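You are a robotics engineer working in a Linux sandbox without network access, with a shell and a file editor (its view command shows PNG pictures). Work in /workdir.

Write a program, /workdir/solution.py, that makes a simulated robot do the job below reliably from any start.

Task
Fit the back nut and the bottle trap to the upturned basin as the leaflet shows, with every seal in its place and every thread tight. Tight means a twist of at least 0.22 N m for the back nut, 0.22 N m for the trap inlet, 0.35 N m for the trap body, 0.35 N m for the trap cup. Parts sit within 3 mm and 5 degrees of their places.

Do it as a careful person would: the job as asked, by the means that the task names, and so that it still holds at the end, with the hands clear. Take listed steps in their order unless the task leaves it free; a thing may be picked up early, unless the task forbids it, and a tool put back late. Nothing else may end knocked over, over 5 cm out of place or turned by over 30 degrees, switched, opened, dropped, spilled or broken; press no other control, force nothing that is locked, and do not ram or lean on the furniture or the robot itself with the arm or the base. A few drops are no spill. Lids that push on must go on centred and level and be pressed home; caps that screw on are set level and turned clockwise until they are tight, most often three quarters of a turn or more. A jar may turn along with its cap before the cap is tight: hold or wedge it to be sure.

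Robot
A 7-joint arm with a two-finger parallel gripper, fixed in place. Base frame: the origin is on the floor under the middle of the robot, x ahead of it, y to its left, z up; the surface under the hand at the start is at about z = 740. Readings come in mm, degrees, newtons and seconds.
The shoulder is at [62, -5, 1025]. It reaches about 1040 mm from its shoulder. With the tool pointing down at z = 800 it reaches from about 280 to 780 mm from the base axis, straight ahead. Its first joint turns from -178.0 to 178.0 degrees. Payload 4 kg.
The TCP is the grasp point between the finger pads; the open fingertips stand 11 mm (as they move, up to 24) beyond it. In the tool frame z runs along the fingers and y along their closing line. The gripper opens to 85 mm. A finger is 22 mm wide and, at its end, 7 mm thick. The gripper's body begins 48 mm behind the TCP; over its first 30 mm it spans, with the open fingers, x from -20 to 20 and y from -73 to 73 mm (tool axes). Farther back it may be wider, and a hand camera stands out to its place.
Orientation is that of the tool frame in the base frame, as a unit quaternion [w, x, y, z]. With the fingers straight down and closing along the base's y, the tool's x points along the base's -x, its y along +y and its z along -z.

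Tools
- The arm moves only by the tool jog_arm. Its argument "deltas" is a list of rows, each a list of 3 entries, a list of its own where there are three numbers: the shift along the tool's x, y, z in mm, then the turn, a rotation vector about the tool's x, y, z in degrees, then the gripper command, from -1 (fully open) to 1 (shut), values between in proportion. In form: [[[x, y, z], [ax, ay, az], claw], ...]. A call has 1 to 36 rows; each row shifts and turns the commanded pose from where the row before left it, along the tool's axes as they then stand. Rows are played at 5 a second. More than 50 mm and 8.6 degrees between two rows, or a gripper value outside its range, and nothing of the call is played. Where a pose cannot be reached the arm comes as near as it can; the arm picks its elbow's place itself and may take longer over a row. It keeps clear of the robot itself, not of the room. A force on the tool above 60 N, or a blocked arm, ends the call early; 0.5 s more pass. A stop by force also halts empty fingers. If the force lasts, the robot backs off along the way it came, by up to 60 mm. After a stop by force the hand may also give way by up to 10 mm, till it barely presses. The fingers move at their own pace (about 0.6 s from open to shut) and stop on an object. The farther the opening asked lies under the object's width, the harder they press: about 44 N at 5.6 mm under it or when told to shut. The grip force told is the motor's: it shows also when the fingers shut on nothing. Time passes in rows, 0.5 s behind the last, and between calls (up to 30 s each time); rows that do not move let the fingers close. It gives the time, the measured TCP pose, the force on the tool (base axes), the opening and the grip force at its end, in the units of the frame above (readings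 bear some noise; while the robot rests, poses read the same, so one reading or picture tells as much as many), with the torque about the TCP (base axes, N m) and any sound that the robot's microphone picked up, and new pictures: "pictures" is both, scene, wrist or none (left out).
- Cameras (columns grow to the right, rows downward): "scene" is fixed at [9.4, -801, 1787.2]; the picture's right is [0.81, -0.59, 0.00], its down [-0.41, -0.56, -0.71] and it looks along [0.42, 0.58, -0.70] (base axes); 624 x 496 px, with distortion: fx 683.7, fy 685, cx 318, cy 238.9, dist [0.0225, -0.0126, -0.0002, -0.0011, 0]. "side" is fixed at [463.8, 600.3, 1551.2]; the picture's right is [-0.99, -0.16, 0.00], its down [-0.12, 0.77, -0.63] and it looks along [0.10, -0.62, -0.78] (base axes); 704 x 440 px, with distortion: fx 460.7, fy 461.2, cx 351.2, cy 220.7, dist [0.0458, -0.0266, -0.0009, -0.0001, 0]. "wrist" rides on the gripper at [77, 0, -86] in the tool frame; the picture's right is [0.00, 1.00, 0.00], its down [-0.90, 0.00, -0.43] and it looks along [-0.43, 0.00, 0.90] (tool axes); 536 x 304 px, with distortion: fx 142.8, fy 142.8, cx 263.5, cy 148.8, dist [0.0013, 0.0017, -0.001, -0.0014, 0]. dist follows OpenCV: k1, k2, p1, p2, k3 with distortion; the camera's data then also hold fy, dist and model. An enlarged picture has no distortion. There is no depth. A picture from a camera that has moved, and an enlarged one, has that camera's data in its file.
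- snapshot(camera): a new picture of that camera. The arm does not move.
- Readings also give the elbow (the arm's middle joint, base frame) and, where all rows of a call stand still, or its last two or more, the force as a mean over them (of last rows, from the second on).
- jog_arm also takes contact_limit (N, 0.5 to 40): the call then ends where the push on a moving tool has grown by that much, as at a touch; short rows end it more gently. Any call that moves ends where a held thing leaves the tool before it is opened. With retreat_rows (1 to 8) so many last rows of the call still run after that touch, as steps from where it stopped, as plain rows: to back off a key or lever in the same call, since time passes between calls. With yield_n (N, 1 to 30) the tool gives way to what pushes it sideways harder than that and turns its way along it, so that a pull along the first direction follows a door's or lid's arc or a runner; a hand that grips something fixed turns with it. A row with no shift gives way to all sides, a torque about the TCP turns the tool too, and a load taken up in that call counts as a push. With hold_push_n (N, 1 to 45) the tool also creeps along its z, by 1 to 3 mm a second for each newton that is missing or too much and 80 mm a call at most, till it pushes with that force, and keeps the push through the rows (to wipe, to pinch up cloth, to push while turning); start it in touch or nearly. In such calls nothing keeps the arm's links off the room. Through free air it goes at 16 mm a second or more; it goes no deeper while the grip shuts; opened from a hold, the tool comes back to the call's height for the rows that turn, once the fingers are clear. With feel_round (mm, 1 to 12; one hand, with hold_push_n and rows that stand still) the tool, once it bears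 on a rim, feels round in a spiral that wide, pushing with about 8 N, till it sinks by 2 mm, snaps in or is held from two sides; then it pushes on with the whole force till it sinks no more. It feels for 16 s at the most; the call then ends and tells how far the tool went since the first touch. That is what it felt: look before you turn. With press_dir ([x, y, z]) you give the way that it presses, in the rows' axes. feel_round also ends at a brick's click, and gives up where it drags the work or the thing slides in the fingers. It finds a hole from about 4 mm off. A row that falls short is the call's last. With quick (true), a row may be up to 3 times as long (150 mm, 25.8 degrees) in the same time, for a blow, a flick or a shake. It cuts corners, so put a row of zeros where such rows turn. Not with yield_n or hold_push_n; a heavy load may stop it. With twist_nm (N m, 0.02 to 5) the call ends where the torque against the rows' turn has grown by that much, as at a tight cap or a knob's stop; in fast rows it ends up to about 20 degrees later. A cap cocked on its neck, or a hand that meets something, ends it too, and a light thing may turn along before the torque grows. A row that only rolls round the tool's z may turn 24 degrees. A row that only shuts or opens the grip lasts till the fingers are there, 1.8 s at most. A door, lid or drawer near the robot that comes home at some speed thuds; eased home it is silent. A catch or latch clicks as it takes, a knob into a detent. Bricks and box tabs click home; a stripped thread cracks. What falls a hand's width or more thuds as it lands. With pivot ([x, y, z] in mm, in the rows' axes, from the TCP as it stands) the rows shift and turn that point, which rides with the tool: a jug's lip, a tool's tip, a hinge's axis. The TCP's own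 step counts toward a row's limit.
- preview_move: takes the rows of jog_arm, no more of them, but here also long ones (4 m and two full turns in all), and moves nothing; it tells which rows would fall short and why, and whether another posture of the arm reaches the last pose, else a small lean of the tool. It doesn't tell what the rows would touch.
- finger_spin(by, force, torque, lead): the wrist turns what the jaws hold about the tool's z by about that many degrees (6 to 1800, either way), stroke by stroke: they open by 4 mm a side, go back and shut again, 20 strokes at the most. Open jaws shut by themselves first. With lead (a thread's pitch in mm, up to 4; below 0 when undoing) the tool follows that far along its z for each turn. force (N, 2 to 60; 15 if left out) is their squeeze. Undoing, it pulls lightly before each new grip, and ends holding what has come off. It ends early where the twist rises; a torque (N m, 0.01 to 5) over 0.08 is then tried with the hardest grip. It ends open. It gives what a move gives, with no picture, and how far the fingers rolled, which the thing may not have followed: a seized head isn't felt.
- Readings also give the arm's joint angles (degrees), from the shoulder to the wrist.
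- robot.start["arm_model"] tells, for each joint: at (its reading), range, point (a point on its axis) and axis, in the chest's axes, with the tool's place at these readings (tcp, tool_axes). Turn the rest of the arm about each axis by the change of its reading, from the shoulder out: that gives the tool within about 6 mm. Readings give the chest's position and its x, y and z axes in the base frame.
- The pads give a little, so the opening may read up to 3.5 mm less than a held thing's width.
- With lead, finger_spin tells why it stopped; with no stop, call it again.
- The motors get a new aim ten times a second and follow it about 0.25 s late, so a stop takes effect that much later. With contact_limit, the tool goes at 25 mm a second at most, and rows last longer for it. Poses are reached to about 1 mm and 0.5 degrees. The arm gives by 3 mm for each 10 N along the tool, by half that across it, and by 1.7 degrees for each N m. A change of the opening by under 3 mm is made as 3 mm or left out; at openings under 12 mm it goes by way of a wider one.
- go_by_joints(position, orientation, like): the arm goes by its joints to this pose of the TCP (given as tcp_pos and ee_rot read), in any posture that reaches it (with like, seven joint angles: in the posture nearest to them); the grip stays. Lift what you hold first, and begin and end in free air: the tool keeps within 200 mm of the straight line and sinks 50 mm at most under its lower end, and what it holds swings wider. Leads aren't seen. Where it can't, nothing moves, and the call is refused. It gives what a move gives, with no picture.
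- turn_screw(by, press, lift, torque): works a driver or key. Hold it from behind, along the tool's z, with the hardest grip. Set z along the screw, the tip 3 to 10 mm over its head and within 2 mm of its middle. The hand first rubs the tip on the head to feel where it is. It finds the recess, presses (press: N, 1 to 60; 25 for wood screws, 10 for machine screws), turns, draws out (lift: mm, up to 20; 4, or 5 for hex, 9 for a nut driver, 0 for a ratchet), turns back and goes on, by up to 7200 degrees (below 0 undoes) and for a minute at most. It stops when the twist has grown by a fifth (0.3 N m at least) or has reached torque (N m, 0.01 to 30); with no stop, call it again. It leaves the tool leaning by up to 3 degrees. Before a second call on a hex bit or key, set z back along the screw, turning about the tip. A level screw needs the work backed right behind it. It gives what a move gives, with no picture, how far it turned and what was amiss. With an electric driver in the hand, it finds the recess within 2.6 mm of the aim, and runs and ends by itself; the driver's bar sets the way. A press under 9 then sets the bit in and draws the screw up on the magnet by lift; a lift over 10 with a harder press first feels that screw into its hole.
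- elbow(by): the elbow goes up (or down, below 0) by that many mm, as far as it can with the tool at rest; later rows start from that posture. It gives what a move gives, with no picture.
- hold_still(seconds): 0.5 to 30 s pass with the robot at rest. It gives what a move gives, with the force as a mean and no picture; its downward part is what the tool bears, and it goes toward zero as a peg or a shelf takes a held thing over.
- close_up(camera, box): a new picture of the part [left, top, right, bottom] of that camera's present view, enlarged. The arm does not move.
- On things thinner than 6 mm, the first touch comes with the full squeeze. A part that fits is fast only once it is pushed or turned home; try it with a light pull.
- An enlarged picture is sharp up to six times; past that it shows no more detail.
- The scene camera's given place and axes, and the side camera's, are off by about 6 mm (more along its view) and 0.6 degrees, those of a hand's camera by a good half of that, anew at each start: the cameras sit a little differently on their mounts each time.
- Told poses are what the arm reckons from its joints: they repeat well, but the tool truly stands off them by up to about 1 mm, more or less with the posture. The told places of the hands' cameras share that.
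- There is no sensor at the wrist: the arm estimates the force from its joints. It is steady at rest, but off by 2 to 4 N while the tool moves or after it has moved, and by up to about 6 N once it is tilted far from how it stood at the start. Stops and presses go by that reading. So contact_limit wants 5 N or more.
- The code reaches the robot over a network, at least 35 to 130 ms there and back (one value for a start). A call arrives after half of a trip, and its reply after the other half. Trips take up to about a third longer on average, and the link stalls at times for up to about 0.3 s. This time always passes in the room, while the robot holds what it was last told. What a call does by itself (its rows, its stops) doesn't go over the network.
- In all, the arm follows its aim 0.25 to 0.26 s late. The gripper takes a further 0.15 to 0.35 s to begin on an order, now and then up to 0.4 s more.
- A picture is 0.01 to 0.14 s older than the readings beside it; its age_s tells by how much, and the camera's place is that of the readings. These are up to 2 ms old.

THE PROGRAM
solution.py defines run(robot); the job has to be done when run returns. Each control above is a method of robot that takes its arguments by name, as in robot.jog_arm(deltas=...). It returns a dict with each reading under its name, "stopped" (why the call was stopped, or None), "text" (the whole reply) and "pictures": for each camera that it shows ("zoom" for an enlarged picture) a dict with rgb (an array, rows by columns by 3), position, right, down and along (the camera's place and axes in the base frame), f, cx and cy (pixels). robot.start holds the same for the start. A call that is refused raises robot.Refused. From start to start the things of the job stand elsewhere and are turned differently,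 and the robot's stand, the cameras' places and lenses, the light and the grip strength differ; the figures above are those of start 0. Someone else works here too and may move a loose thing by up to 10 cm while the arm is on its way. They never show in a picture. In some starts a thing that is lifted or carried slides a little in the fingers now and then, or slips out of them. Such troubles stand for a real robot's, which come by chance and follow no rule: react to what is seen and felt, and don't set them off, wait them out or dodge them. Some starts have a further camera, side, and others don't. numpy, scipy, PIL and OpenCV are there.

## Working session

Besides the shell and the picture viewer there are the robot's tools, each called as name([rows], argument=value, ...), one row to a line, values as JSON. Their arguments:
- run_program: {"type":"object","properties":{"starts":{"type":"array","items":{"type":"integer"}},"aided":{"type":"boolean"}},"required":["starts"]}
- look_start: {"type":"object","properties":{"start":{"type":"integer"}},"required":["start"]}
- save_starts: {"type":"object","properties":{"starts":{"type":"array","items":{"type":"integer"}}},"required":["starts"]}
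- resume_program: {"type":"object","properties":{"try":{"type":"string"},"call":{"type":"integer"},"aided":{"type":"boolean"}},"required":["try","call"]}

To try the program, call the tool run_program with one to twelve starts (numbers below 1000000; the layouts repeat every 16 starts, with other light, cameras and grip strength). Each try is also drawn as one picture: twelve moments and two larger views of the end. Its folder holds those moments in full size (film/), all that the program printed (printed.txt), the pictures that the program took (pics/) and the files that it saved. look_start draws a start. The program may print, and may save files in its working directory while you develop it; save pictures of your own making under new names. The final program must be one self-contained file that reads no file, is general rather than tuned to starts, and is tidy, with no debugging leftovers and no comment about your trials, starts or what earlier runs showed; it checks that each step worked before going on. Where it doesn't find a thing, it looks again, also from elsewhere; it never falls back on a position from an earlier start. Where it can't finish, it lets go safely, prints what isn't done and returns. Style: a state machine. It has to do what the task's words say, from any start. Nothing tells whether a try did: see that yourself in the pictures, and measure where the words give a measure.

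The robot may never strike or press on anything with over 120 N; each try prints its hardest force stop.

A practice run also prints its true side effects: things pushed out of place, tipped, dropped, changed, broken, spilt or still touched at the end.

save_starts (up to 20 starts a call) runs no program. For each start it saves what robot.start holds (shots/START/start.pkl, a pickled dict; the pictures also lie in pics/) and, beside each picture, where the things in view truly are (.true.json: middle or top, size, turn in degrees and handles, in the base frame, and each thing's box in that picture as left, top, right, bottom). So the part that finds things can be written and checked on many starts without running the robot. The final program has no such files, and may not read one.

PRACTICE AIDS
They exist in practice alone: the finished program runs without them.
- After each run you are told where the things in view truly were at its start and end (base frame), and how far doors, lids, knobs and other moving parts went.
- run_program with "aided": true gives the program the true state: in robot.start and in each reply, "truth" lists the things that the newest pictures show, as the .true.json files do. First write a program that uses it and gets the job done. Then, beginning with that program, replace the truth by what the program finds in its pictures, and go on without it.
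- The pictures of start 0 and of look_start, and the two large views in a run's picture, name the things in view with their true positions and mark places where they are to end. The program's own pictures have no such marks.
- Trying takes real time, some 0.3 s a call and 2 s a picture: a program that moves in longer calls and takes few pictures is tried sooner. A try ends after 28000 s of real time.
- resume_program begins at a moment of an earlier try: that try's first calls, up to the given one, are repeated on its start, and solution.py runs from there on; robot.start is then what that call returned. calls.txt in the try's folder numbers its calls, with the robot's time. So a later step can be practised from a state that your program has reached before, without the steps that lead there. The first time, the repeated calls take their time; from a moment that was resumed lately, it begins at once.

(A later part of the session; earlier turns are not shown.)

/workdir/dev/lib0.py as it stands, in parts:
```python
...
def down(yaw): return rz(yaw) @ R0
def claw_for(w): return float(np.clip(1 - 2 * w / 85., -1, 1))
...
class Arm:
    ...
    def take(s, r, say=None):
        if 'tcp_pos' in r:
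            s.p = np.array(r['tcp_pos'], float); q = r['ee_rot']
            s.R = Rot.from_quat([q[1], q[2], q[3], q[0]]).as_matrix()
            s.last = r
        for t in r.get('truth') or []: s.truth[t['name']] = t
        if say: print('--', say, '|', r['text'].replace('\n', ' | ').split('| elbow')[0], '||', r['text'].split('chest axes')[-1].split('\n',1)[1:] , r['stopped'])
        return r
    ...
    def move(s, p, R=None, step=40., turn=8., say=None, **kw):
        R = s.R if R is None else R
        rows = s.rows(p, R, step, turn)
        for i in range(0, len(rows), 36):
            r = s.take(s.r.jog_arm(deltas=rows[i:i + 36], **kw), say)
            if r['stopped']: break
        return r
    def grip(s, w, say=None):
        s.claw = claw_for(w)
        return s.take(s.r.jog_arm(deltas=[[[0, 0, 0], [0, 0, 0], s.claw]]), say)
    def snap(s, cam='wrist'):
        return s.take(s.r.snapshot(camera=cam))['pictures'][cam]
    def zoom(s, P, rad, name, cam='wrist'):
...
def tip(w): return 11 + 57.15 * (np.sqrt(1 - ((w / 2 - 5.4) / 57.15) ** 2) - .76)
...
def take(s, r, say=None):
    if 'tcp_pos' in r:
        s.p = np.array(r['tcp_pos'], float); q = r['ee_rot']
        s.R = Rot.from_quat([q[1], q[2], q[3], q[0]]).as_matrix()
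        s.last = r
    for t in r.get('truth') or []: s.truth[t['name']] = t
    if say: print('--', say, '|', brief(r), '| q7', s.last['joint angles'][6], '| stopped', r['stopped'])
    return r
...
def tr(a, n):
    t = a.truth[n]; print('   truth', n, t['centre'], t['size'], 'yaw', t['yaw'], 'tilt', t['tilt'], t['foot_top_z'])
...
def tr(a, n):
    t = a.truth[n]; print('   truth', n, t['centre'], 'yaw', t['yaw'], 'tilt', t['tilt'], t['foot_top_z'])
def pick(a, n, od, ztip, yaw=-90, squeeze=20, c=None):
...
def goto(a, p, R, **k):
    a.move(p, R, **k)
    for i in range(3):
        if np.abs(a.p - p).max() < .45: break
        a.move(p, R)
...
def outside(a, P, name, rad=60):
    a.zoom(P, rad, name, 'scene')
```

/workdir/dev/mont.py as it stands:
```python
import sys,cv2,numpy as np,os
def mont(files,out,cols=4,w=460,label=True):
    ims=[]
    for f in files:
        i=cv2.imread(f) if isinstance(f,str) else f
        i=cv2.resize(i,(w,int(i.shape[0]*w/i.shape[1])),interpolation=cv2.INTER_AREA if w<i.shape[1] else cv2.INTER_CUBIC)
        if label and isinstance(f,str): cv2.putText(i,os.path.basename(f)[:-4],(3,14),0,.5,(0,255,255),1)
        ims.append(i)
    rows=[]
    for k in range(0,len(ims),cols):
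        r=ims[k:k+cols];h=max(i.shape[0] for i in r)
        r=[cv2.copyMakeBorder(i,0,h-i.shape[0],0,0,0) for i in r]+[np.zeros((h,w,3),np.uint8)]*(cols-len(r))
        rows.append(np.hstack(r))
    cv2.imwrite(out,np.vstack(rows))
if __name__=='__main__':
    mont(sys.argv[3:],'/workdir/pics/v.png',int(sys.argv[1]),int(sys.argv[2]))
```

View /workdir/pics/v.png

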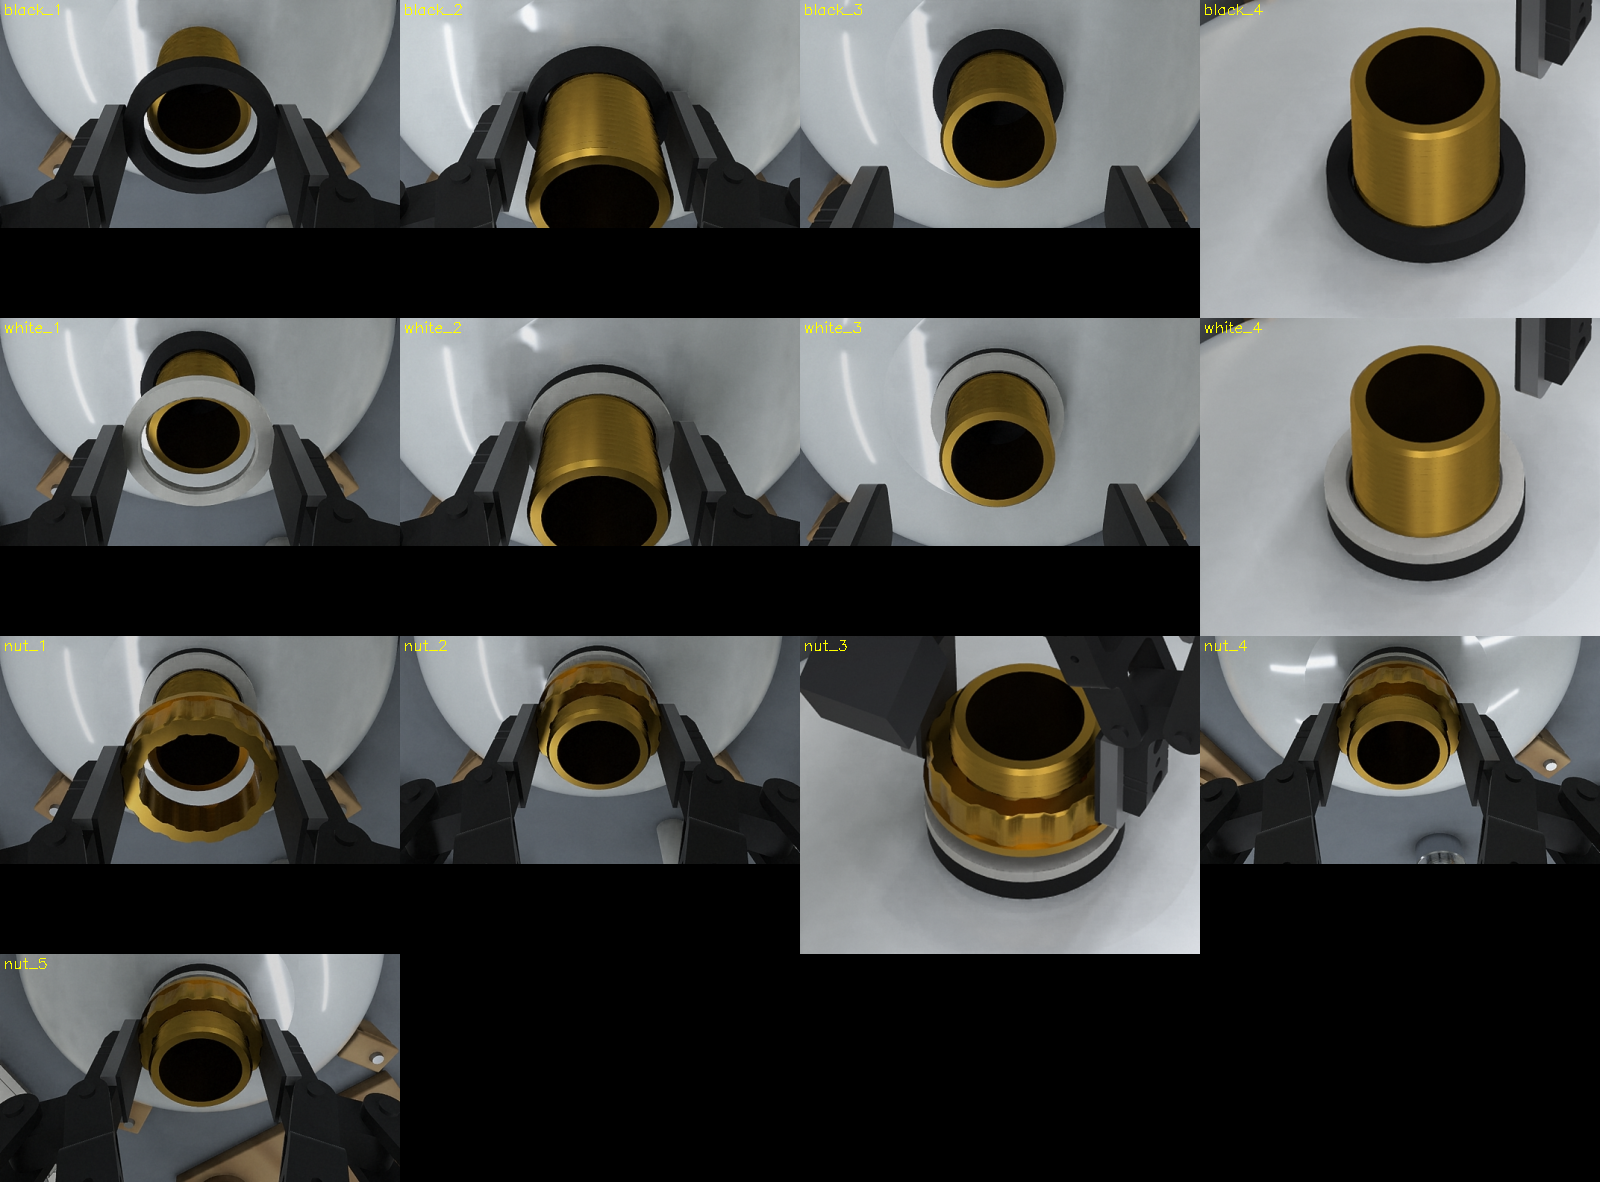

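```bash
cd /workdir && cat > dev/e5.py <<'EOF'
def run(robot):
    a = Arm(robot); a.claw=claw_for(33); a.n=56
    S=np.array([618.3,-50.2,854.7]); n='back nut'
    for k in range(3):
        r=a.take(robot.finger_spin(by=720,force=20,torque=.35,lead=2.),'spin'); print(r['clock'])
        a.zoom(S,45,'nut_%d'%(k)); tr(a,n)
EOF
cat dev/lib0.py dev/e5.py > solution.py; tail -3 runs/006_start3/calls.txt
```

```text
53 69.3 s close_up
54 72.5 s jog_arm
55 72.5 s close_up
```

resume_program(try="runs/006_start3", call=54, aided=true)

```text
start 3: the program ran to its end; ended at 173 s after 6 calls; force stops 0; side effects: none; picture: runs/007_start3/film.png
truly, at the start (base frame, mm): thick black washer middle [518.0, 160.0, 764.0], turned -71.0 degrees; white washer middle [570.0, 284.0, 762.0], turned -71.0 degrees; blue seal middle [765.0, 62.0, 745.0], turned -83.0 degrees; red seal middle [485.0, 255.0, 762.0], turned -71.0 degrees; dip tube middle [698.0, -261.0, 770.0], turned -155.0 degrees; green seal middle [688.0, 220.0, 762.0], turned -71.0 degrees; back nut middle [645.0, 334.0, 759.0], turned -150.0 degrees; trap inlet middle [365.0, -53.0, 763.0], turned 72.0 degrees; trap body middle [468.0, -341.0, 767.0], turned 173.0 degrees; trap cup middle [409.0, -225.0, 764.0], turned 34.0 degrees; seal board middle [586.0, 237.0, 751.0], turned -71.0 degrees
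truly, at the end (base frame, mm): thick black washer middle [618.0, -49.0, 814.0], turned -70.0 degrees; white washer middle [618.0, -49.0, 820.0], turned -71.0 degrees; blue seal middle [765.0, 62.0, 745.0], turned -83.0 degrees; red seal middle [485.0, 255.0, 762.0], turned -71.0 degrees; dip tube middle [698.0, -261.0, 770.0], turned -155.0 degrees; green seal middle [688.0, 220.0, 762.0], turned -71.0 degrees; back nut middle [618.0, -50.0, 829.0], turned -150.0 degrees; trap inlet middle [365.0, -53.0, 763.0], turned 72.0 degrees; trap body middle [468.0, -341.0, 767.0], turned 173.0 degrees; trap cup middle [409.0, -225.0, 764.0], turned 34.0 degrees; leaflet middle [918.0, -66.0, 873.0], turned -88.0 degrees; seal board middle [586.0, 237.0, 751.0], turned -71.0 degrees
#56 spin | p[617.9, -49.9, 850.2] | F[0.3, -0.5, -0.2] | M[0.12, 0.09, -0.02] | w66.6 | g0.0 | fingers rolled: 720.0 | strokes: 6 | q7 -87.5
133.2
   truth back nut [618.0, -50.0, 830.0] yaw 9.0 tilt 0 [823.0, 838.0]
#58 spin | p[618.3, -50.2, 849.7] | F[-1.2, -1.1, 0.3] | M[0.24, -0.19, 0.06] | w66.6 | g0.0 | fingers rolled: 154.0 | strokes: 4 | stopped: the twist at the wrist rose to the torque asked for | q7 -19.9
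160.2
   truth back nut [618.0, -50.0, 829.0] yaw -150.0 tilt 0 [822.0, 837.0]
#60 spin | p[618.7, -50.3, 849.7] | F[-0.9, -2.4, -0.3] | M[0.26, -0.11, 0.04] | w66.6 | g0.0 | fingers rolled: 0.0 | strokes: 2 | stopped: the twist at the wrist rose to the torque asked for | q7 -19.7
172.4
   truth back nut [618.0, -50.0, 829.0] yaw -150.0 tilt 0 [822.0, 837.0]
```

```bash
cd /workdir && cat >> dev/lib0.py <<'EOF'
def yaw_of(R): return float(np.degrees(np.arctan2(-R[1, 0], -R[0, 0])))
def curve(a, n, step, count):
    for k in range(count):
        r = a.take(a.r.jog_arm(deltas=[[[0, 0, 0], [0, 0, step], a.claw]], pictures='wrist' if k % 4 == 3 else 'none'))
        extra = [l for l in r['text'].split('\n') if not l.startswith(('elbow', 'chest', 'joint', 'ee_rot', 'mean', 'clock', 'tcp', 'contact', 'moment', 'grip'))]
        print('%.0f:%.2f' % (yaw_of(a.R), r['moment'][2]), ('(%d,%d)' % (a.truth[n]['yaw'], a.truth[n]['centre'][2]) if k % 4 == 3 else ''), *extra, end=' ')
    print()
EOF
cat > dev/e5.py <<'EOF'
def run(robot):
    a = Arm(robot); a.claw=claw_for(66); a.n=56
    S=np.array([618.3,-50.2,854.7]); n='back nut'
    for k in range(2): a.take(robot.jog_arm(deltas=[[[0,0,0],[0,0,-22],a.claw]]*6))
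    a.grip(0,'g')
    curve(a,n,20,5)
    curve(a,n,4,40)
    a.take(a.last,'end')
EOF
cat dev/lib0.py dev/e5.py > solution.py; tail -8 runs/007_start3/calls.txt
```

```text
53 69.3 s close_up
54 72.5 s jog_arm
55 133.2 s finger_spin
56 133.3 s close_up
57 160.2 s finger_spin
58 160.2 s close_up
59 172.4 s finger_spin
60 172.5 s close_up
```

resume_program(try="runs/007_start3", call=55, aided=true)

```text
start 3: the program ran to its end; ended at 177 s after 48 calls; force stops 0; side effects: bt nut is still touched; picture: runs/008_start3/film.png
truly, at the start (base frame, mm): thick black washer middle [518.0, 160.0, 764.0], turned -71.0 degrees; white washer middle [570.0, 284.0, 762.0], turned -71.0 degrees; blue seal middle [765.0, 62.0, 745.0], turned -83.0 degrees; red seal middle [485.0, 255.0, 762.0], turned -71.0 degrees; dip tube middle [698.0, -261.0, 770.0], turned -155.0 degrees; green seal middle [688.0, 220.0, 762.0], turned -71.0 degrees; back nut middle [645.0, 334.0, 759.0], turned -150.0 degrees; trap inlet middle [365.0, -53.0, 763.0], turned 72.0 degrees; trap body middle [468.0, -341.0, 767.0], turned 173.0 degrees; trap cup middle [409.0, -225.0, 764.0], turned 34.0 degrees; seal board middle [586.0, 237.0, 751.0], turned -71.0 degrees
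truly, at the end (base frame, mm): thick black washer middle [618.0, -49.0, 814.0], turned -72.0 degrees; white washer middle [618.0, -49.0, 820.0], turned -73.0 degrees; blue seal middle [765.0, 62.0, 745.0], turned -83.0 degrees; red seal middle [485.0, 255.0, 762.0], turned -71.0 degrees; dip tube middle [698.0, -261.0, 770.0], turned -155.0 degrees; green seal middle [688.0, 220.0, 762.0], turned -71.0 degrees; back nut middle [618.0, -50.0, 829.0], turned -151.0 degrees; trap inlet middle [365.0, -53.0, 763.0], turned 72.0 degrees; trap body middle [468.0, -341.0, 767.0], turned 173.0 degrees; trap cup middle [409.0, -225.0, 764.0], turned 34.0 degrees; leaflet middle [918.0, -66.0, 873.0], turned -88.0 degrees; seal board middle [586.0, 237.0, 751.0], turned -71.0 degrees
#58 g | p[618.2, -50.1, 849.7] | F[-0.7, -1.8, 2.1] | M[0.37, -0.11, 0.04] | w54.4 | g32.0 | q7 114.7
-46:0.02  -66:0.10  -86:0.15  -106:0.08 (-72,830) -126:-0.08  
-130:0.18  -134:0.09  -138:0.07  -142:0.09 (-108,830) -146:0.11  -150:0.12  -154:0.12  -158:0.17 (-125,830) -163:0.13  -166:0.11  -170:0.10  -174:0.10 (-141,830) -178:0.43  179:0.56  175:0.83  171:0.76 (-149,829) 167:0.57  163:0.51  158:0.34  153:-0.26 (-149,829) 151:0.41  147:0.84  143:0.84  138:0.58 (-150,829) 134:0.54  130:0.45  126:0.36  122:-0.09 (-150,829) 119:0.70  115:0.91  111:0.75  107:0.69 (-151,829) 103:0.52  99:0.56  94:0.14  90:0.22 (-151,829) 87:0.90  83:0.81  79:0.66  75:0.66 (-151,829) 
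#104 end | p[617.9, -50.1, 849.7] | F[1.2, -0.3, -2.0] | M[0.01, -0.31, 0.66] | w54.7 | g31.3 | q7 -88.4
```

```bash
cd /workdir
cat > dev/e6.py <<'EOF'
def run(robot):
    a = Arm(robot); a.claw=claw_for(66); a.n=58
    S=np.array([618.3,-50.2,854.7]); n='blue seal'
    a.move([a.p[0],a.p[1],930]); a.move([600,0,1000],down(-30)); a.snap(); a.snap('scene')
    p0=pick(a,n,38,745,yaw=-20,squeeze=3); off=p0[2]-740; R=a.R
    a.move([S[0],S[1],930],R); goto(a,np.array([S[0],S[1],S[2]+off+4]),down(-20))
    a.zoom(S,45,'b_1'); tr(a,n)
    a.move([S[0],S[1],840+off],down(-20),step=2,contact_limit=5,say='down'); print('bottom',a.p[2]-off)
    a.zoom(S,45,'b_2'); tr(a,n)
    a.grip(46,'open'); a.move([S[0],S[1],900],step=10)
    a.zoom(S,45,'b_3'); tr(a,n); a.fixed={'scene':a.snap('scene')}; outside(a,S,'b_4',40)
    a.grip(20)
    for f in (6,15,25,35):
        a.move([S[0],S[1],S[2]+tip(20)+12],step=10)
        a.move([S[0],S[1],S[2]+tip(20)-12],step=2,contact_limit=f,say='push'); print('tip',a.p[2]-tip(20))
        a.move([S[0],S[1],S[2]+tip(20)+25],step=10); a.zoom(S,45,'b_p%02d'%f); tr(a,n)
    outside(a,S,'b_q',40)
    n='trap inlet'
    p0=pick(a,n,54,745); off=p0[2]-740; R=down(-30)
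    a.move([S[0],S[1],930],R); goto(a,np.array([S[0],S[1],S[2]+off+9]),R)
    a.zoom(S,45,'i_1'); tr(a,n)
    a.move([S[0],S[1],830+off],R,step=2,contact_limit=6,say='down'); print('bottom',a.p[2]-off)
    a.zoom(S,45,'i_2'); tr(a,n)
    for k in range(3):
        r=a.take(robot.finger_spin(by=540,force=20,torque=.35,lead=2.3),'spin'); print(r['clock'])
        a.zoom(S,45,'i_s%d'%(k)); tr(a,n)
        if 'rose' in r['text']: break
    a.move([S[0],S[1],930]); outside(a,S,'i_t',50)
    n='red seal'
    p0=pick(a,n,43.5,759.5); off=p0[2]-760; R=down(-90); z=a.truth['trap inlet']['foot_top_z'][1]
    a.move([S[0],S[1],930],R); goto(a,np.array([S[0],S[1],z+off+5]),R)
    a.zoom(S+[0,0,30],45,'r_1'); tr(a,n)
    a.move([S[0],S[1],830+off],R,step=3,contact_limit=6,say='down'); print('bottom',a.p[2]-off)
    a.grip(52,'open'); a.move([S[0],S[1],930],step=10)
    a.zoom(S+[0,0,20],45,'r_2'); tr(a,n); outside(a,S,'r_3',50)
EOF
cat dev/lib0.py dev/e6.py > solution.py
```

```text
(no output)
```

resume_program(try="runs/007_start3", call=57, aided=true)

```text
start 3: the program ran to its end; ended at 258 s after 87 calls; force stops 0; side effects: none; picture: runs/009_start3/film.png
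truly, at the start (base frame, mm): thick black washer middle [518.0, 160.0, 764.0], turned -71.0 degrees; white washer middle [570.0, 284.0, 762.0], turned -71.0 degrees; blue seal middle [765.0, 62.0, 745.0], turned -83.0 degrees; red seal middle [485.0, 255.0, 762.0], turned -71.0 degrees; dip tube middle [698.0, -261.0, 770.0], turned -155.0 degrees; green seal middle [688.0, 220.0, 762.0], turned -71.0 degrees; back nut middle [645.0, 334.0, 759.0], turned -150.0 degrees; trap inlet middle [365.0, -53.0, 763.0], turned 72.0 degrees; trap body middle [468.0, -341.0, 767.0], turned 173.0 degrees; trap cup middle [409.0, -225.0, 764.0], turned 34.0 degrees; seal board middle [586.0, 237.0, 751.0], turned -71.0 degrees
truly, at the end (base frame, mm): thick black washer middle [618.0, -49.0, 814.0], turned -70.0 degrees; white washer middle [618.0, -49.0, 820.0], turned -71.0 degrees; blue seal middle [765.0, 62.0, 745.0], turned -83.0 degrees; red seal middle [485.0, 255.0, 762.0], turned -71.0 degrees; dip tube middle [698.0, -261.0, 770.0], turned -155.0 degrees; green seal middle [688.0, 220.0, 762.0], turned -71.0 degrees; back nut middle [618.0, -50.0, 829.0], turned -150.0 degrees; trap inlet middle [324.0, -53.0, 763.0], turned 105.0 degrees; trap body middle [468.0, -341.0, 767.0], turned 173.0 degrees; trap cup middle [409.0, -225.0, 764.0], turned 34.0 degrees; seal board middle [586.0, 237.0, 751.0], turned -71.0 degrees; leaflet middle [918.0, -66.0, 873.0], turned -88.0 degrees
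l [765.0, 62.0, 745.0] yaw -83.0 tilt 0 [740.0, 751.0]
#89 push | p[618.2, -50.4, 879.3] | F[-1.3, 0.6, 1.4] | M[0.01, -0.01, 0.17] | w19.7 | g0.6 | stopped in row 11: TOUCH | q7 -151.7
tip 854.7694276764935
   truth blue seal [765.0, 62.0, 745.0] yaw -83.0 tilt 0 [740.0, 751.0]
#93 push | p[618.6, -50.5, 879.2] | F[-4.7, 1.3, 19.6] | M[0.1, 0.39, 0.16] | w20.1 | g0.7 | q7 -151.7
tip 854.6694276764936
   truth blue seal [765.0, 62.0, 745.0] yaw -83.0 tilt 0 [740.0, 751.0]
#97 push | p[619.0, -51.1, 879.3] | F[-2.1, 1.0, 18.1] | M[-0.01, 0.52, 0.14] | w20.1 | g1.2 | q7 -152.0
tip 854.7694276764935
   truth blue seal [765.0, 62.0, 745.0] yaw -83.0 tilt 0 [740.0, 751.0]
#106 grip trap inlet | p[365.4, -52.8, 765.1] | F[0.1, -0.2, 0.8] | M[-0.05, 0.11, 0.09] | w54.1 | g31.3 | q7 -174.6
   truth trap inlet [324.0, -53.0, 763.0] yaw 105.0 tilt 112 [724.0, 803.0]
#115 down | p[618.0, -49.3, 878.4] | F[-1.1, -1.1, -1.3] | M[0.2, -0.07, 0.07] | w34.0 | g0.1 | stopped in row 9: TOUCH | q7 -159.4
bottom 853.3
   truth trap inlet [324.0, -53.0, 763.0] yaw 105.0 tilt 112 [724.0, 803.0]
#117 spin | p[618.5, -50.3, 878.4] | F[-0.4, -1.0, 0.1] | M[0.25, -0.08, 0.08] | w0.0 | g24.5 | fingers rolled: 0.0 | strokes: 0 | stopped: the jaws are shut, and hold nothing | q7 -159.4
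230.7
   truth trap inlet [324.0, -53.0, 763.0] yaw 105.0 tilt 112 [724.0, 803.0]
#119 spin | p[618.5, -50.3, 878.3] | F[-0.3, -1.3, -0.1] | M[0.28, -0.06, 0.08] | w0.0 | g24.5 | fingers rolled: 0.0 | strokes: 0 | stopped: the jaws are shut, and hold nothing | q7 -159.4
232.8
   truth trap inlet [324.0, -53.0, 763.0] yaw 105.0 tilt 112 [724.0, 803.0]
#121 spin | p[618.5, -50.3, 878.3] | F[-0.2, -1.0, -0.1] | M[0.26, -0.04, 0.08] | w0.0 | g24.0 | fingers rolled: 0.0 | strokes: 0 | stopped: the jaws are shut, and hold nothing | q7 -159.4
234.8
   truth trap inlet [324.0, -53.0, 763.0] yaw 105.0 tilt 112 [724.0, 803.0]
#130 grip red seal | p[581.7, 28.5, 927.2] | F[0.2, -0.6, -2.0] | M[0.11, -0.01, 0.13] | w24.1 | g0.0 | q7 -175.3
   truth red seal [485.0, 255.0, 762.0] yaw -71.0 tilt 0 [760.0, 765.0]
#139 down | p[561.7, -27.6, 950.3] | F[-1.7, -0.2, -0.3] | M[-0.01, -0.11, 0.0] | w24.1 | g0.1 | q7 -175.3
#140 down | p[560.5, -29.8, 951.3] | F[0.7, -2.8, 0.4] | M[0.47, 0.17, 0.09] | w24.1 | g0.1 | q7 -175.1
bottom 784.0999999999999
#141 open | p[560.5, -29.8, 951.4] | F[0.7, -2.6, 0.6] | M[0.45, 0.19, 0.09] | w52.0 | g0.1 | q7 -175.1
   truth red seal [485.0, 255.0, 762.0] yaw -71.0 tilt 0 [760.0, 765.0]
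```

```bash
cd /workdir/runs/009_start3 && python3 ../../dev/mont.py 5 340 b_*.png i_*.png r_*.png; head -18 printed.txt
```

```text
#67 grip blue seal | p[686.4, 34.2, 944.8] | F[0.2, -0.3, -1.3] | M[0.0, -0.05, 0.2] | w34.7 | g0.0 | q7 -175.3
   truth blue seal [765.0, 62.0, 745.0] yaw -83.0 tilt 0 [740.0, 751.0]
#76 down | p[618.2, -51.2, 1044.3] | F[0.5, -1.1, 1.6] | M[0.1, 0.14, 0.16] | w34.7 | g0.0 | q7 -160.8
bottom 839.5
   truth blue seal [765.0, 62.0, 745.0] yaw -83.0 tilt 0 [740.0, 751.0]
#78 open | p[618.2, -51.3, 1044.4] | F[0.3, -1.2, 1.5] | M[0.12, 0.12, 0.16] | w45.6 | g0.0 | q7 -160.8
   truth blue seal [765.0, 62.0, 745.0] yaw -83.0 tilt 0 [740.0, 751.0]
#85 push | p[618.3, -50.0, 879.4] | F[-0.4, -0.2, 0.4] | M[0.08, 0.09, 0.19] | w19.7 | g0.0 | stopped in row 9: TOUCH | q7 -151.7
tip 854.8694276764935
   truth blue seal [765.0, 62.0, 745.0] yaw -83.0 tilt 0 [740.0, 751.0]
#89 push | p[618.2, -50.4, 879.3] | F[-1.3, 0.6, 1.4] | M[0.01, -0.01, 0.17] | w19.7 | g0.6 | stopped in row 11: TOUCH | q7 -151.7
tip 854.7694276764935
   truth blue seal [765.0, 62.0, 745.0] yaw -83.0 tilt 0 [740.0, 751.0]
#93 push | p[618.6, -50.5, 879.2] | F[-4.7, 1.3, 19.6] | M[0.1, 0.39, 0.16] | w20.1 | g0.7 | q7 -151.7
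tip 854.6694276764936
   truth blue seal [765.0, 62.0, 745.0] yaw -83.0 tilt 0 [740.0, 751.0]
#97 push | p[619.0, -51.1, 879.3] | F[-2.1, 1.0, 18.1] | M[-0.01, 0.52, 0.14] | w20.1 | g1.2 | q7 -152.0
tip 854.7694276764935
```

View /workdir/pics/v.png

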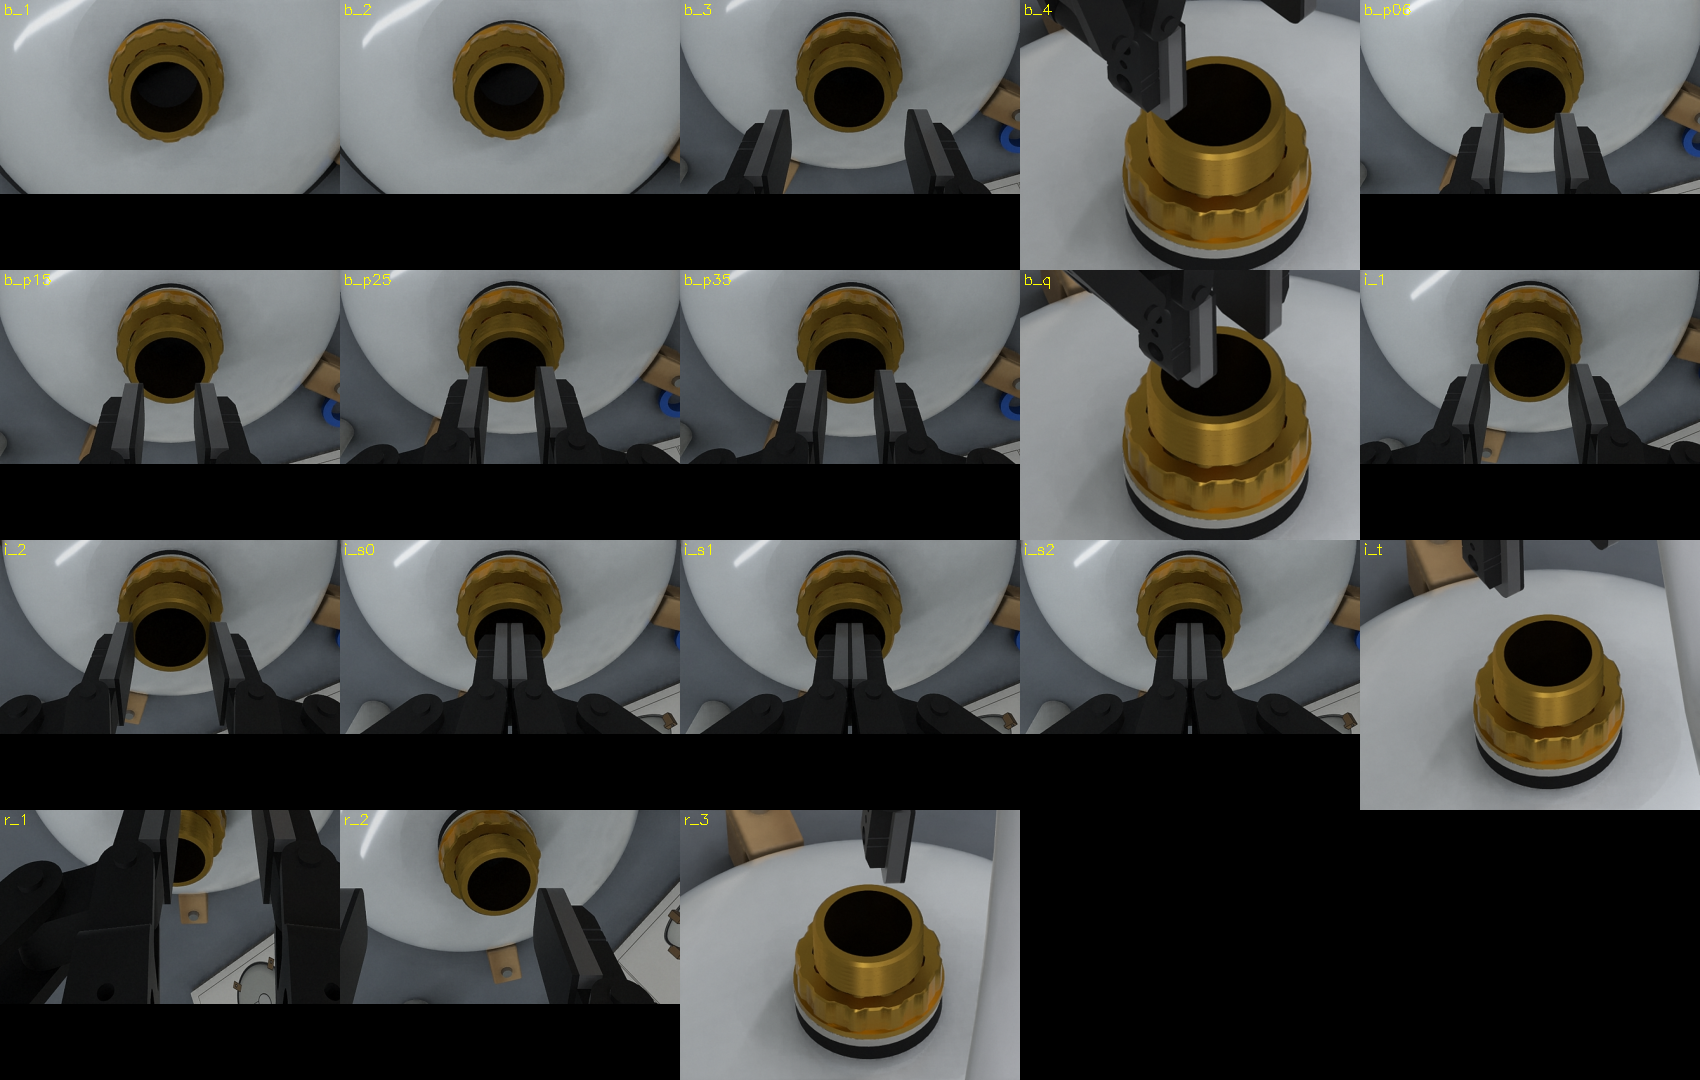

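```bash
cd /workdir && cat > dev/lib1.py <<'EOF'
SH = np.array([60., 0, 1025]); L1, L2, L3 = 420.8, 314.4, 309.5
def unit(v): return v / np.linalg.norm(v)
def wrap(a): return (a + 180) % 360 - 180
def turn_between(a, b, axis): return np.degrees(np.arctan2(np.cross(a, b) @ axis, a @ b))
def posture(p, R):
    d = np.asarray(p, float) - L3 * R[:, 2] - SH; D = min(np.linalg.norm(d), L1 + L2 - .1); az = np.arctan2(d[1], d[0])
    q4 = np.pi - np.arccos((L1**2 + L2**2 - D**2) / (2 * L1 * L2))
    q2 = np.arctan2(np.hypot(d[0], d[1]), d[2]) - np.arccos((L1**2 + D**2 - L2**2) / (2 * L1 * D))
    f = np.array([np.cos(az) * np.sin(q2 + q4), np.sin(az) * np.sin(q2 + q4), np.cos(q2 + q4)])
    n = np.array([-np.sin(az), np.cos(az), 0]); a6 = unit(np.cross(f, R[:, 2]))
    return np.array([np.degrees(az), np.degrees(q2), 0, np.degrees(q4), turn_between(n, a6, -f), np.degrees(np.arccos(f @ R[:, 2])), wrap(180 + turn_between(a6, R[:, 1], -R[:, 2]))])
def split(R):
    z = R[:, 2]; ax = np.cross([0, 0, -1.], z); s = np.linalg.norm(ax)
    lean = ax / s * np.arctan2(s, -z[2]) if s > 1e-9 else np.zeros(3)
    return yaw_of(Rot.from_rotvec(-lean).as_matrix() @ R), lean
def join(yaw, lean): return Rot.from_rotvec(lean).as_matrix() @ down(yaw)
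def rows(s, p, R, step=40., turn=8., claw=None):
    p = np.asarray(p, float); y0, l0 = split(s.R); y1, l1 = split(R)
    dy = wrap(y1 - y0)
    if abs(dy) > 5:
        q0 = posture(s.p, s.R)[6]; q0 = s.last['joint angles'][6] + wrap(q0 - s.last['joint angles'][6])
        dy += 360 * round((posture(p, R)[6] - q0 - dy) / 360)
    n = max(1, int(np.ceil(max(np.linalg.norm(p - s.p) / step, np.hypot(dy, np.degrees(np.linalg.norm(l1 - l0))) * 1.05 / turn))))
    out = []; Rk = s.R
    for k in range(1, n + 1):
        Rn = join(y0 + dy * k / n, l0 + (l1 - l0) * k / n)
        out.append([list(map(float, Rk.T @ (p - s.p) / n)), list(map(float, Rot.from_matrix(Rk.T @ Rn).as_rotvec(degrees=True))), s.claw]); Rk = Rn
    return out
Arm.rows = rows
EOF
sed -i 's/a.move(\[S\[0\],S\[1\],S\[2\]+tip(20)+25\],step=10)/goto(a,np.array([S[0],S[1],S[2]+tip(20)+25]),R)/' dev/e6.py
sed -i "s/a.snap(); a.snap('scene')/a.fixed={'scene':a.snap('scene'),'side':a.snap('side')}; a.move([600,0,1000],down(-20)); a.zoom([600,0,1090],170,'hand1','scene'); a.move([600,0,1000],down(-110)); a.zoom([600,0,1090],170,'hand2','scene')/" dev/e6.py
cat dev/lib0.py dev/lib1.py dev/e6.py > solution.py
```

```text
(no output)
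```

resume_program(try="runs/007_start3", call=57, aided=true)

```text
start 3: the program ran to its end; ended at 353 s after 94 calls; force stops 1, the hardest at 60 N; side effects: none; picture: runs/010_start3/film.png
truly, at the start (base frame, mm): thick black washer middle [518.0, 160.0, 764.0], turned -71.0 degrees; white washer middle [570.0, 284.0, 762.0], turned -71.0 degrees; blue seal middle [765.0, 62.0, 745.0], turned -83.0 degrees; red seal middle [485.0, 255.0, 762.0], turned -71.0 degrees; dip tube middle [698.0, -261.0, 770.0], turned -155.0 degrees; green seal middle [688.0, 220.0, 762.0], turned -71.0 degrees; back nut middle [645.0, 334.0, 759.0], turned -150.0 degrees; trap inlet middle [365.0, -53.0, 763.0], turned 72.0 degrees; trap body middle [468.0, -341.0, 767.0], turned 173.0 degrees; trap cup middle [409.0, -225.0, 764.0], turned 34.0 degrees; seal board middle [586.0, 237.0, 751.0], turned -71.0 degrees
truly, at the end (base frame, mm): thick black washer middle [618.0, -49.0, 814.0], turned -70.0 degrees; white washer middle [618.0, -49.0, 820.0], turned -71.0 degrees; blue seal middle [765.0, 62.0, 745.0], turned -83.0 degrees; red seal middle [461.0, 260.0, 749.0], turned -84.0 degrees; dip tube middle [698.0, -261.0, 770.0], turned -155.0 degrees; green seal middle [720.0, 216.0, 762.0], turned -72.0 degrees; back nut middle [618.0, -50.0, 829.0], turned -150.0 degrees; trap inlet middle [618.0, -50.0, 866.0], turned 132.0 degrees; trap body middle [468.0, -341.0, 767.0], turned 173.0 degrees; trap cup middle [409.0, -225.0, 764.0], turned 34.0 degrees; leaflet middle [918.0, -66.0, 873.0], turned -88.0 degrees; seal board middle [621.0, 237.0, 751.0], turned -73.0 degrees
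.04, 0.27, 0.14] | w19.7 | g0.1 | stopped in row 9: TOUCH | q7 126.6
tip 854.6694276764936
   truth blue seal [765.0, 62.0, 745.0] yaw -83.0 tilt 0 [740.0, 751.0]
#94 push | p[617.8, -49.8, 879.2] | F[-0.7, -0.6, -0.5] | M[0.13, -0.03, 0.23] | w19.7 | g0.1 | stopped in row 12: TOUCH | q7 126.1
tip 854.6694276764936
   truth blue seal [765.0, 62.0, 745.0] yaw -83.0 tilt 0 [740.0, 751.0]
#98 push | p[618.0, -49.8, 879.3] | F[-1.9, -0.9, 20.6] | M[-0.03, 0.32, 0.21] | w20.1 | g1.3 | q7 127.1
tip 854.7694276764935
   truth blue seal [765.0, 62.0, 745.0] yaw -83.0 tilt 0 [740.0, 751.0]
#103 push | p[618.2, -49.4, 879.3] | F[-3.8, 0.2, 19.0] | M[0.1, 0.55, 0.17] | w20.1 | g0.5 | q7 127.1
tip 854.7694276764935
   truth blue seal [765.0, 62.0, 745.0] yaw -83.0 tilt 0 [740.0, 751.0]
#114 grip trap inlet | p[364.9, -53.6, 765.9] | F[1.2, -0.8, -0.1] | M[0.04, 0.18, 0.06] | w54.1 | g31.4 | q7 33.7
   truth trap inlet [618.0, -51.0, 888.0] yaw 131.0 tilt 0 [864.0, 911.0]
#123 down | p[618.5, -50.4, 876.1] | F[-0.3, -1.6, 1.4] | M[0.19, -0.14, 0.1] | w54.1 | g31.3 | stopped in row 10: TOUCH | q7 117.6
bottom 850.2
   truth trap inlet [618.0, -50.0, 873.0] yaw 131.0 tilt 0 [850.0, 897.0]
#125 spin | p[618.0, -49.8, 873.3] | F[-2.5, 0.0, -0.3] | M[0.0, -0.39, 0.0] | w68.3 | g0.0 | fingers rolled: 540.0 | strokes: 4 | q7 -29.9
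272.3
   truth trap inlet [618.0, -50.0, 870.0] yaw -49.0 tilt 0 [846.0, 893.0]
#127 spin | p[618.4, -50.1, 870.1] | F[1.4, -1.1, 0.7] | M[0.19, 0.26, 0.07] | w68.3 | g0.1 | fingers rolled: 540.0 | strokes: 5 | q7 -24.0
319.7
   truth trap inlet [618.0, -50.0, 866.0] yaw 132.0 tilt 0 [843.0, 890.0]
#129 spin | p[618.4, -50.3, 870.3] | F[0.7, -2.6, -1.2] | M[0.34, 0.22, 0.04] | w68.3 | g0.0 | fingers rolled: 2.0 | strokes: 2 | stopped: the twist at the wrist rose to the torque asked for | q7 -29.9
331.4
   truth trap inlet [618.0, -50.0, 866.0] yaw 132.0 tilt 0 [843.0, 890.0]
#138 grip red seal | p[484.6, 254.3, 783.0] | F[-1.0, -1.6, 0.4] | M[0.31, -0.13, 0.07] | w43.5 | g31.6 | q7 39.2
   truth red seal [461.0, 260.0, 749.0] yaw -84.0 tilt 162 [739.0, 760.0]
#147 down | p[618.2, -50.0, 914.0] | F[0.2, -1.7, -0.4] | M[0.16, 0.06, 0.16] | w23.1 | g0.4 | stops so far: 1, the hardest at 60 N | stopped in row 4: TOUCH | q7 82.3
bottom 891.0
#148 open | p[618.2, -50.0, 914.0] | F[0.3, -1.5, -1.1] | M[0.14, 0.06, 0.17] | w52.4 | g0.1 | stops so far: 1, the hardest at 60 N | q7 82.3
   truth red seal [461.0, 260.0, 749.0] yaw -84.0 tilt 162 [739.0, 760.0]
```

```bash
cd /workdir/runs/010_start3 && python3 ../../dev/mont.py 5 340 b_*.png i_*.png r_*.png hand*.png; head -12 printed.txt
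```

```text
#71 grip blue seal | p[765.1, 62.2, 768.7] | F[0.3, -1.1, 0.3] | M[0.14, 0.07, 0.1] | w35.4 | g1.5 | q7 148.3
   truth blue seal [765.0, 62.0, 745.0] yaw -83.0 tilt 0 [740.0, 751.0]
#80 down | p[617.1, -50.6, 878.0] | F[0.6, 0.1, 0.7] | M[0.02, 0.18, 0.13] | w34.7 | g0.1 | stopped in row 8: TOUCH | q7 125.9
bottom 849.3
   truth blue seal [765.0, 62.0, 745.0] yaw -83.0 tilt 0 [740.0, 751.0]
#82 open | p[618.2, -49.8, 878.0] | F[0.9, -0.3, 0.5] | M[0.06, 0.19, 0.06] | w45.6 | g0.0 | q7 125.9
   truth blue seal [765.0, 62.0, 745.0] yaw -83.0 tilt 0 [740.0, 751.0]
#89 push | p[619.0, -50.8, 879.2] | F[0.6, -0.3, 0.1] | M[0.04, 0.27, 0.14] | w19.7 | g0.1 | stopped in row 9: TOUCH | q7 126.6
tip 854.6694276764936
   truth blue seal [765.0, 62.0, 745.0] yaw -83.0 tilt 0 [740.0, 751.0]
#94 push | p[617.8, -49.8, 879.2] | F[-0.7, -0.6, -0.5] | M[0.13, -0.03, 0.23] | w19.7 | g0.1 | stopped in row 12: TOUCH | q7 126.1
tip 854.6694276764936
```

View /workdir/pics/v.png

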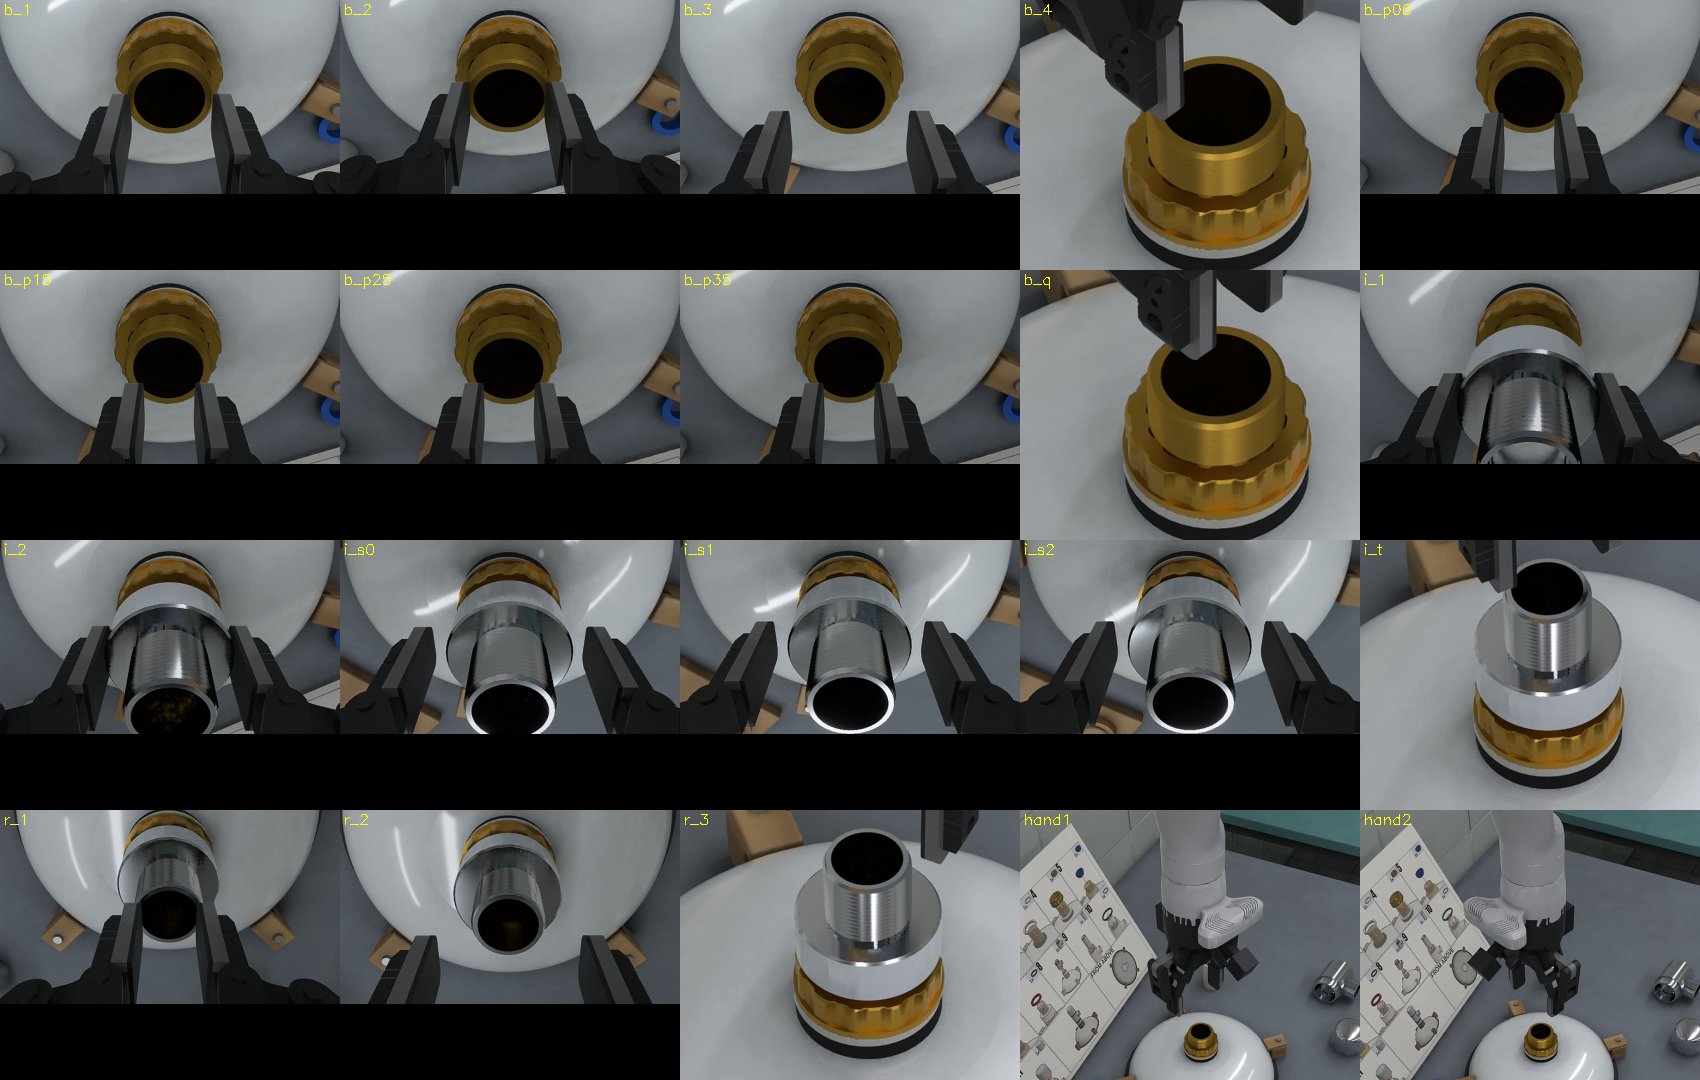

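```bash
cd /workdir && sed -n 132,146p runs/010_start3/calls.txt; cat > dev/e7.py <<'EOF'
def run(robot):
    a = Arm(robot); a.claw=claw_for(23.5); a.n=139
    n='red seal'; c=np.array([485,255,762.]); R=down(-90)
    a.take(robot.start,'start'); a.fixed={'scene':a.snap('scene')}
    a.zoom(c,60,'r_0'); tr(a,n); tr(a,'seal board')
    z=759.5+tip(43.5)
    a.move([c[0], c[1], z + 20], R, step=10,say='lift')
    a.zoom(c,60,'r_1'); tr(a,n); tr(a,'seal board')
    a.move([c[0], c[1], 930], R,say='lift2')
    a.zoom(c,100,'r_2'); tr(a,n); tr(a,'seal board')
EOF
cat dev/lib0.py dev/lib1.py dev/e7.py > solution.py
```

```text
132 332.4 s close_up
133 333.2 s jog_arm
134 334.4 s jog_arm
135 338.3 s jog_arm
136 339.6 s jog_arm
137 340.6 s jog_arm
138 341.7 s jog_arm
139 342.6 s jog_arm
140 344.0 s jog_arm
141 346.3 s jog_arm
142 347.0 s jog_arm
143 347.8 s jog_arm
144 348.5 s jog_arm
145 349.3 s jog_arm
146 349.3 s close_up
```

resume_program(try="runs/010_start3", call=138, aided=true)

```text
start 3: the program ran to its end; ended at 344 s after 6 calls; force stops 0; side effects: none; picture: runs/011_start3/film.png
truly, at the start (base frame, mm): thick black washer middle [518.0, 160.0, 764.0], turned -71.0 degrees; white washer middle [570.0, 284.0, 762.0], turned -71.0 degrees; blue seal middle [765.0, 62.0, 745.0], turned -83.0 degrees; red seal middle [485.0, 255.0, 762.0], turned -71.0 degrees; dip tube middle [698.0, -261.0, 770.0], turned -155.0 degrees; green seal middle [688.0, 220.0, 762.0], turned -71.0 degrees; back nut middle [645.0, 334.0, 759.0], turned -150.0 degrees; trap inlet middle [365.0, -53.0, 763.0], turned 72.0 degrees; trap body middle [468.0, -341.0, 767.0], turned 173.0 degrees; trap cup middle [409.0, -225.0, 764.0], turned 34.0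 degrees; seal board middle [586.0, 237.0, 751.0], turned -71.0 degrees
truly, at the end (base frame, mm): thick black washer middle [618.0, -49.0, 814.0], turned -70.0 degrees; white washer middle [618.0, -49.0, 820.0], turned -71.0 degrees; blue seal middle [765.0, 62.0, 745.0], turned -83.0 degrees; red seal middle [486.0, 255.0, 762.0], turned -69.0 degrees; dip tube middle [698.0, -261.0, 770.0], turned -155.0 degrees; green seal middle [700.0, 218.0, 762.0], turned -72.0 degrees; back nut middle [618.0, -50.0, 829.0], turned -150.0 degrees; trap inlet middle [618.0, -50.0, 866.0], turned 132.0 degrees; trap body middle [468.0, -341.0, 767.0], turned 173.0 degrees; trap cup middle [409.0, -225.0, 764.0], turned 34.0 degrees; seal board middle [600.0, 237.0, 751.0], turned -71.0 degrees
#139 start | p[484.7, 254.3, 783.0] | F[-1.0, -1.6, 0.4] | M[0.31, -0.13, 0.07] | w43.5 | g31.4 | q7 39.2
   truth red seal [484.0, 255.0, 763.0] yaw -71.0 tilt 0 [760.0, 765.0]
   truth seal board [586.0, 237.0, 751.0] yaw -71.0 tilt 0 [740.0, 763.0]
#142 lift | p[485.3, 255.1, 801.3] | F[-0.2, -1.9, -0.6] | M[0.23, -0.06, -0.02] | w23.1 | g0.0 | stopped in row 2: the held thing left the tool; the commanded pose is now the measured one | q7 39.4
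   truth red seal [485.0, 256.0, 761.0] yaw -69.0 tilt 22 [749.0, 774.0]
   truth seal board [600.0, 237.0, 751.0] yaw -71.0 tilt 0 [740.0, 763.0]
#144 lift2 | p[484.9, 254.6, 930.7] | F[0.8, -1.5, 0.0] | M[0.09, 0.11, 0.04] | w23.1 | g0.1 | q7 44.5
   truth red seal [486.0, 255.0, 762.0] yaw -69.0 tilt 19 [750.0, 773.0]
   truth seal board [600.0, 237.0, 751.0] yaw -71.0 tilt 0 [740.0, 763.0]
```

```bash
cd /workdir/runs/011_start3 && ls film; python3 ../../dev/mont.py 3 530 r_*.png
```

```text
00_69s.png
01_133s.png
02_171s.png
03_180s.png
04_190s.png
05_201s.png
06_224s.png
07_237s.png
08_272s.png
09_320s.png
10_342s.png
11_344s.png
```

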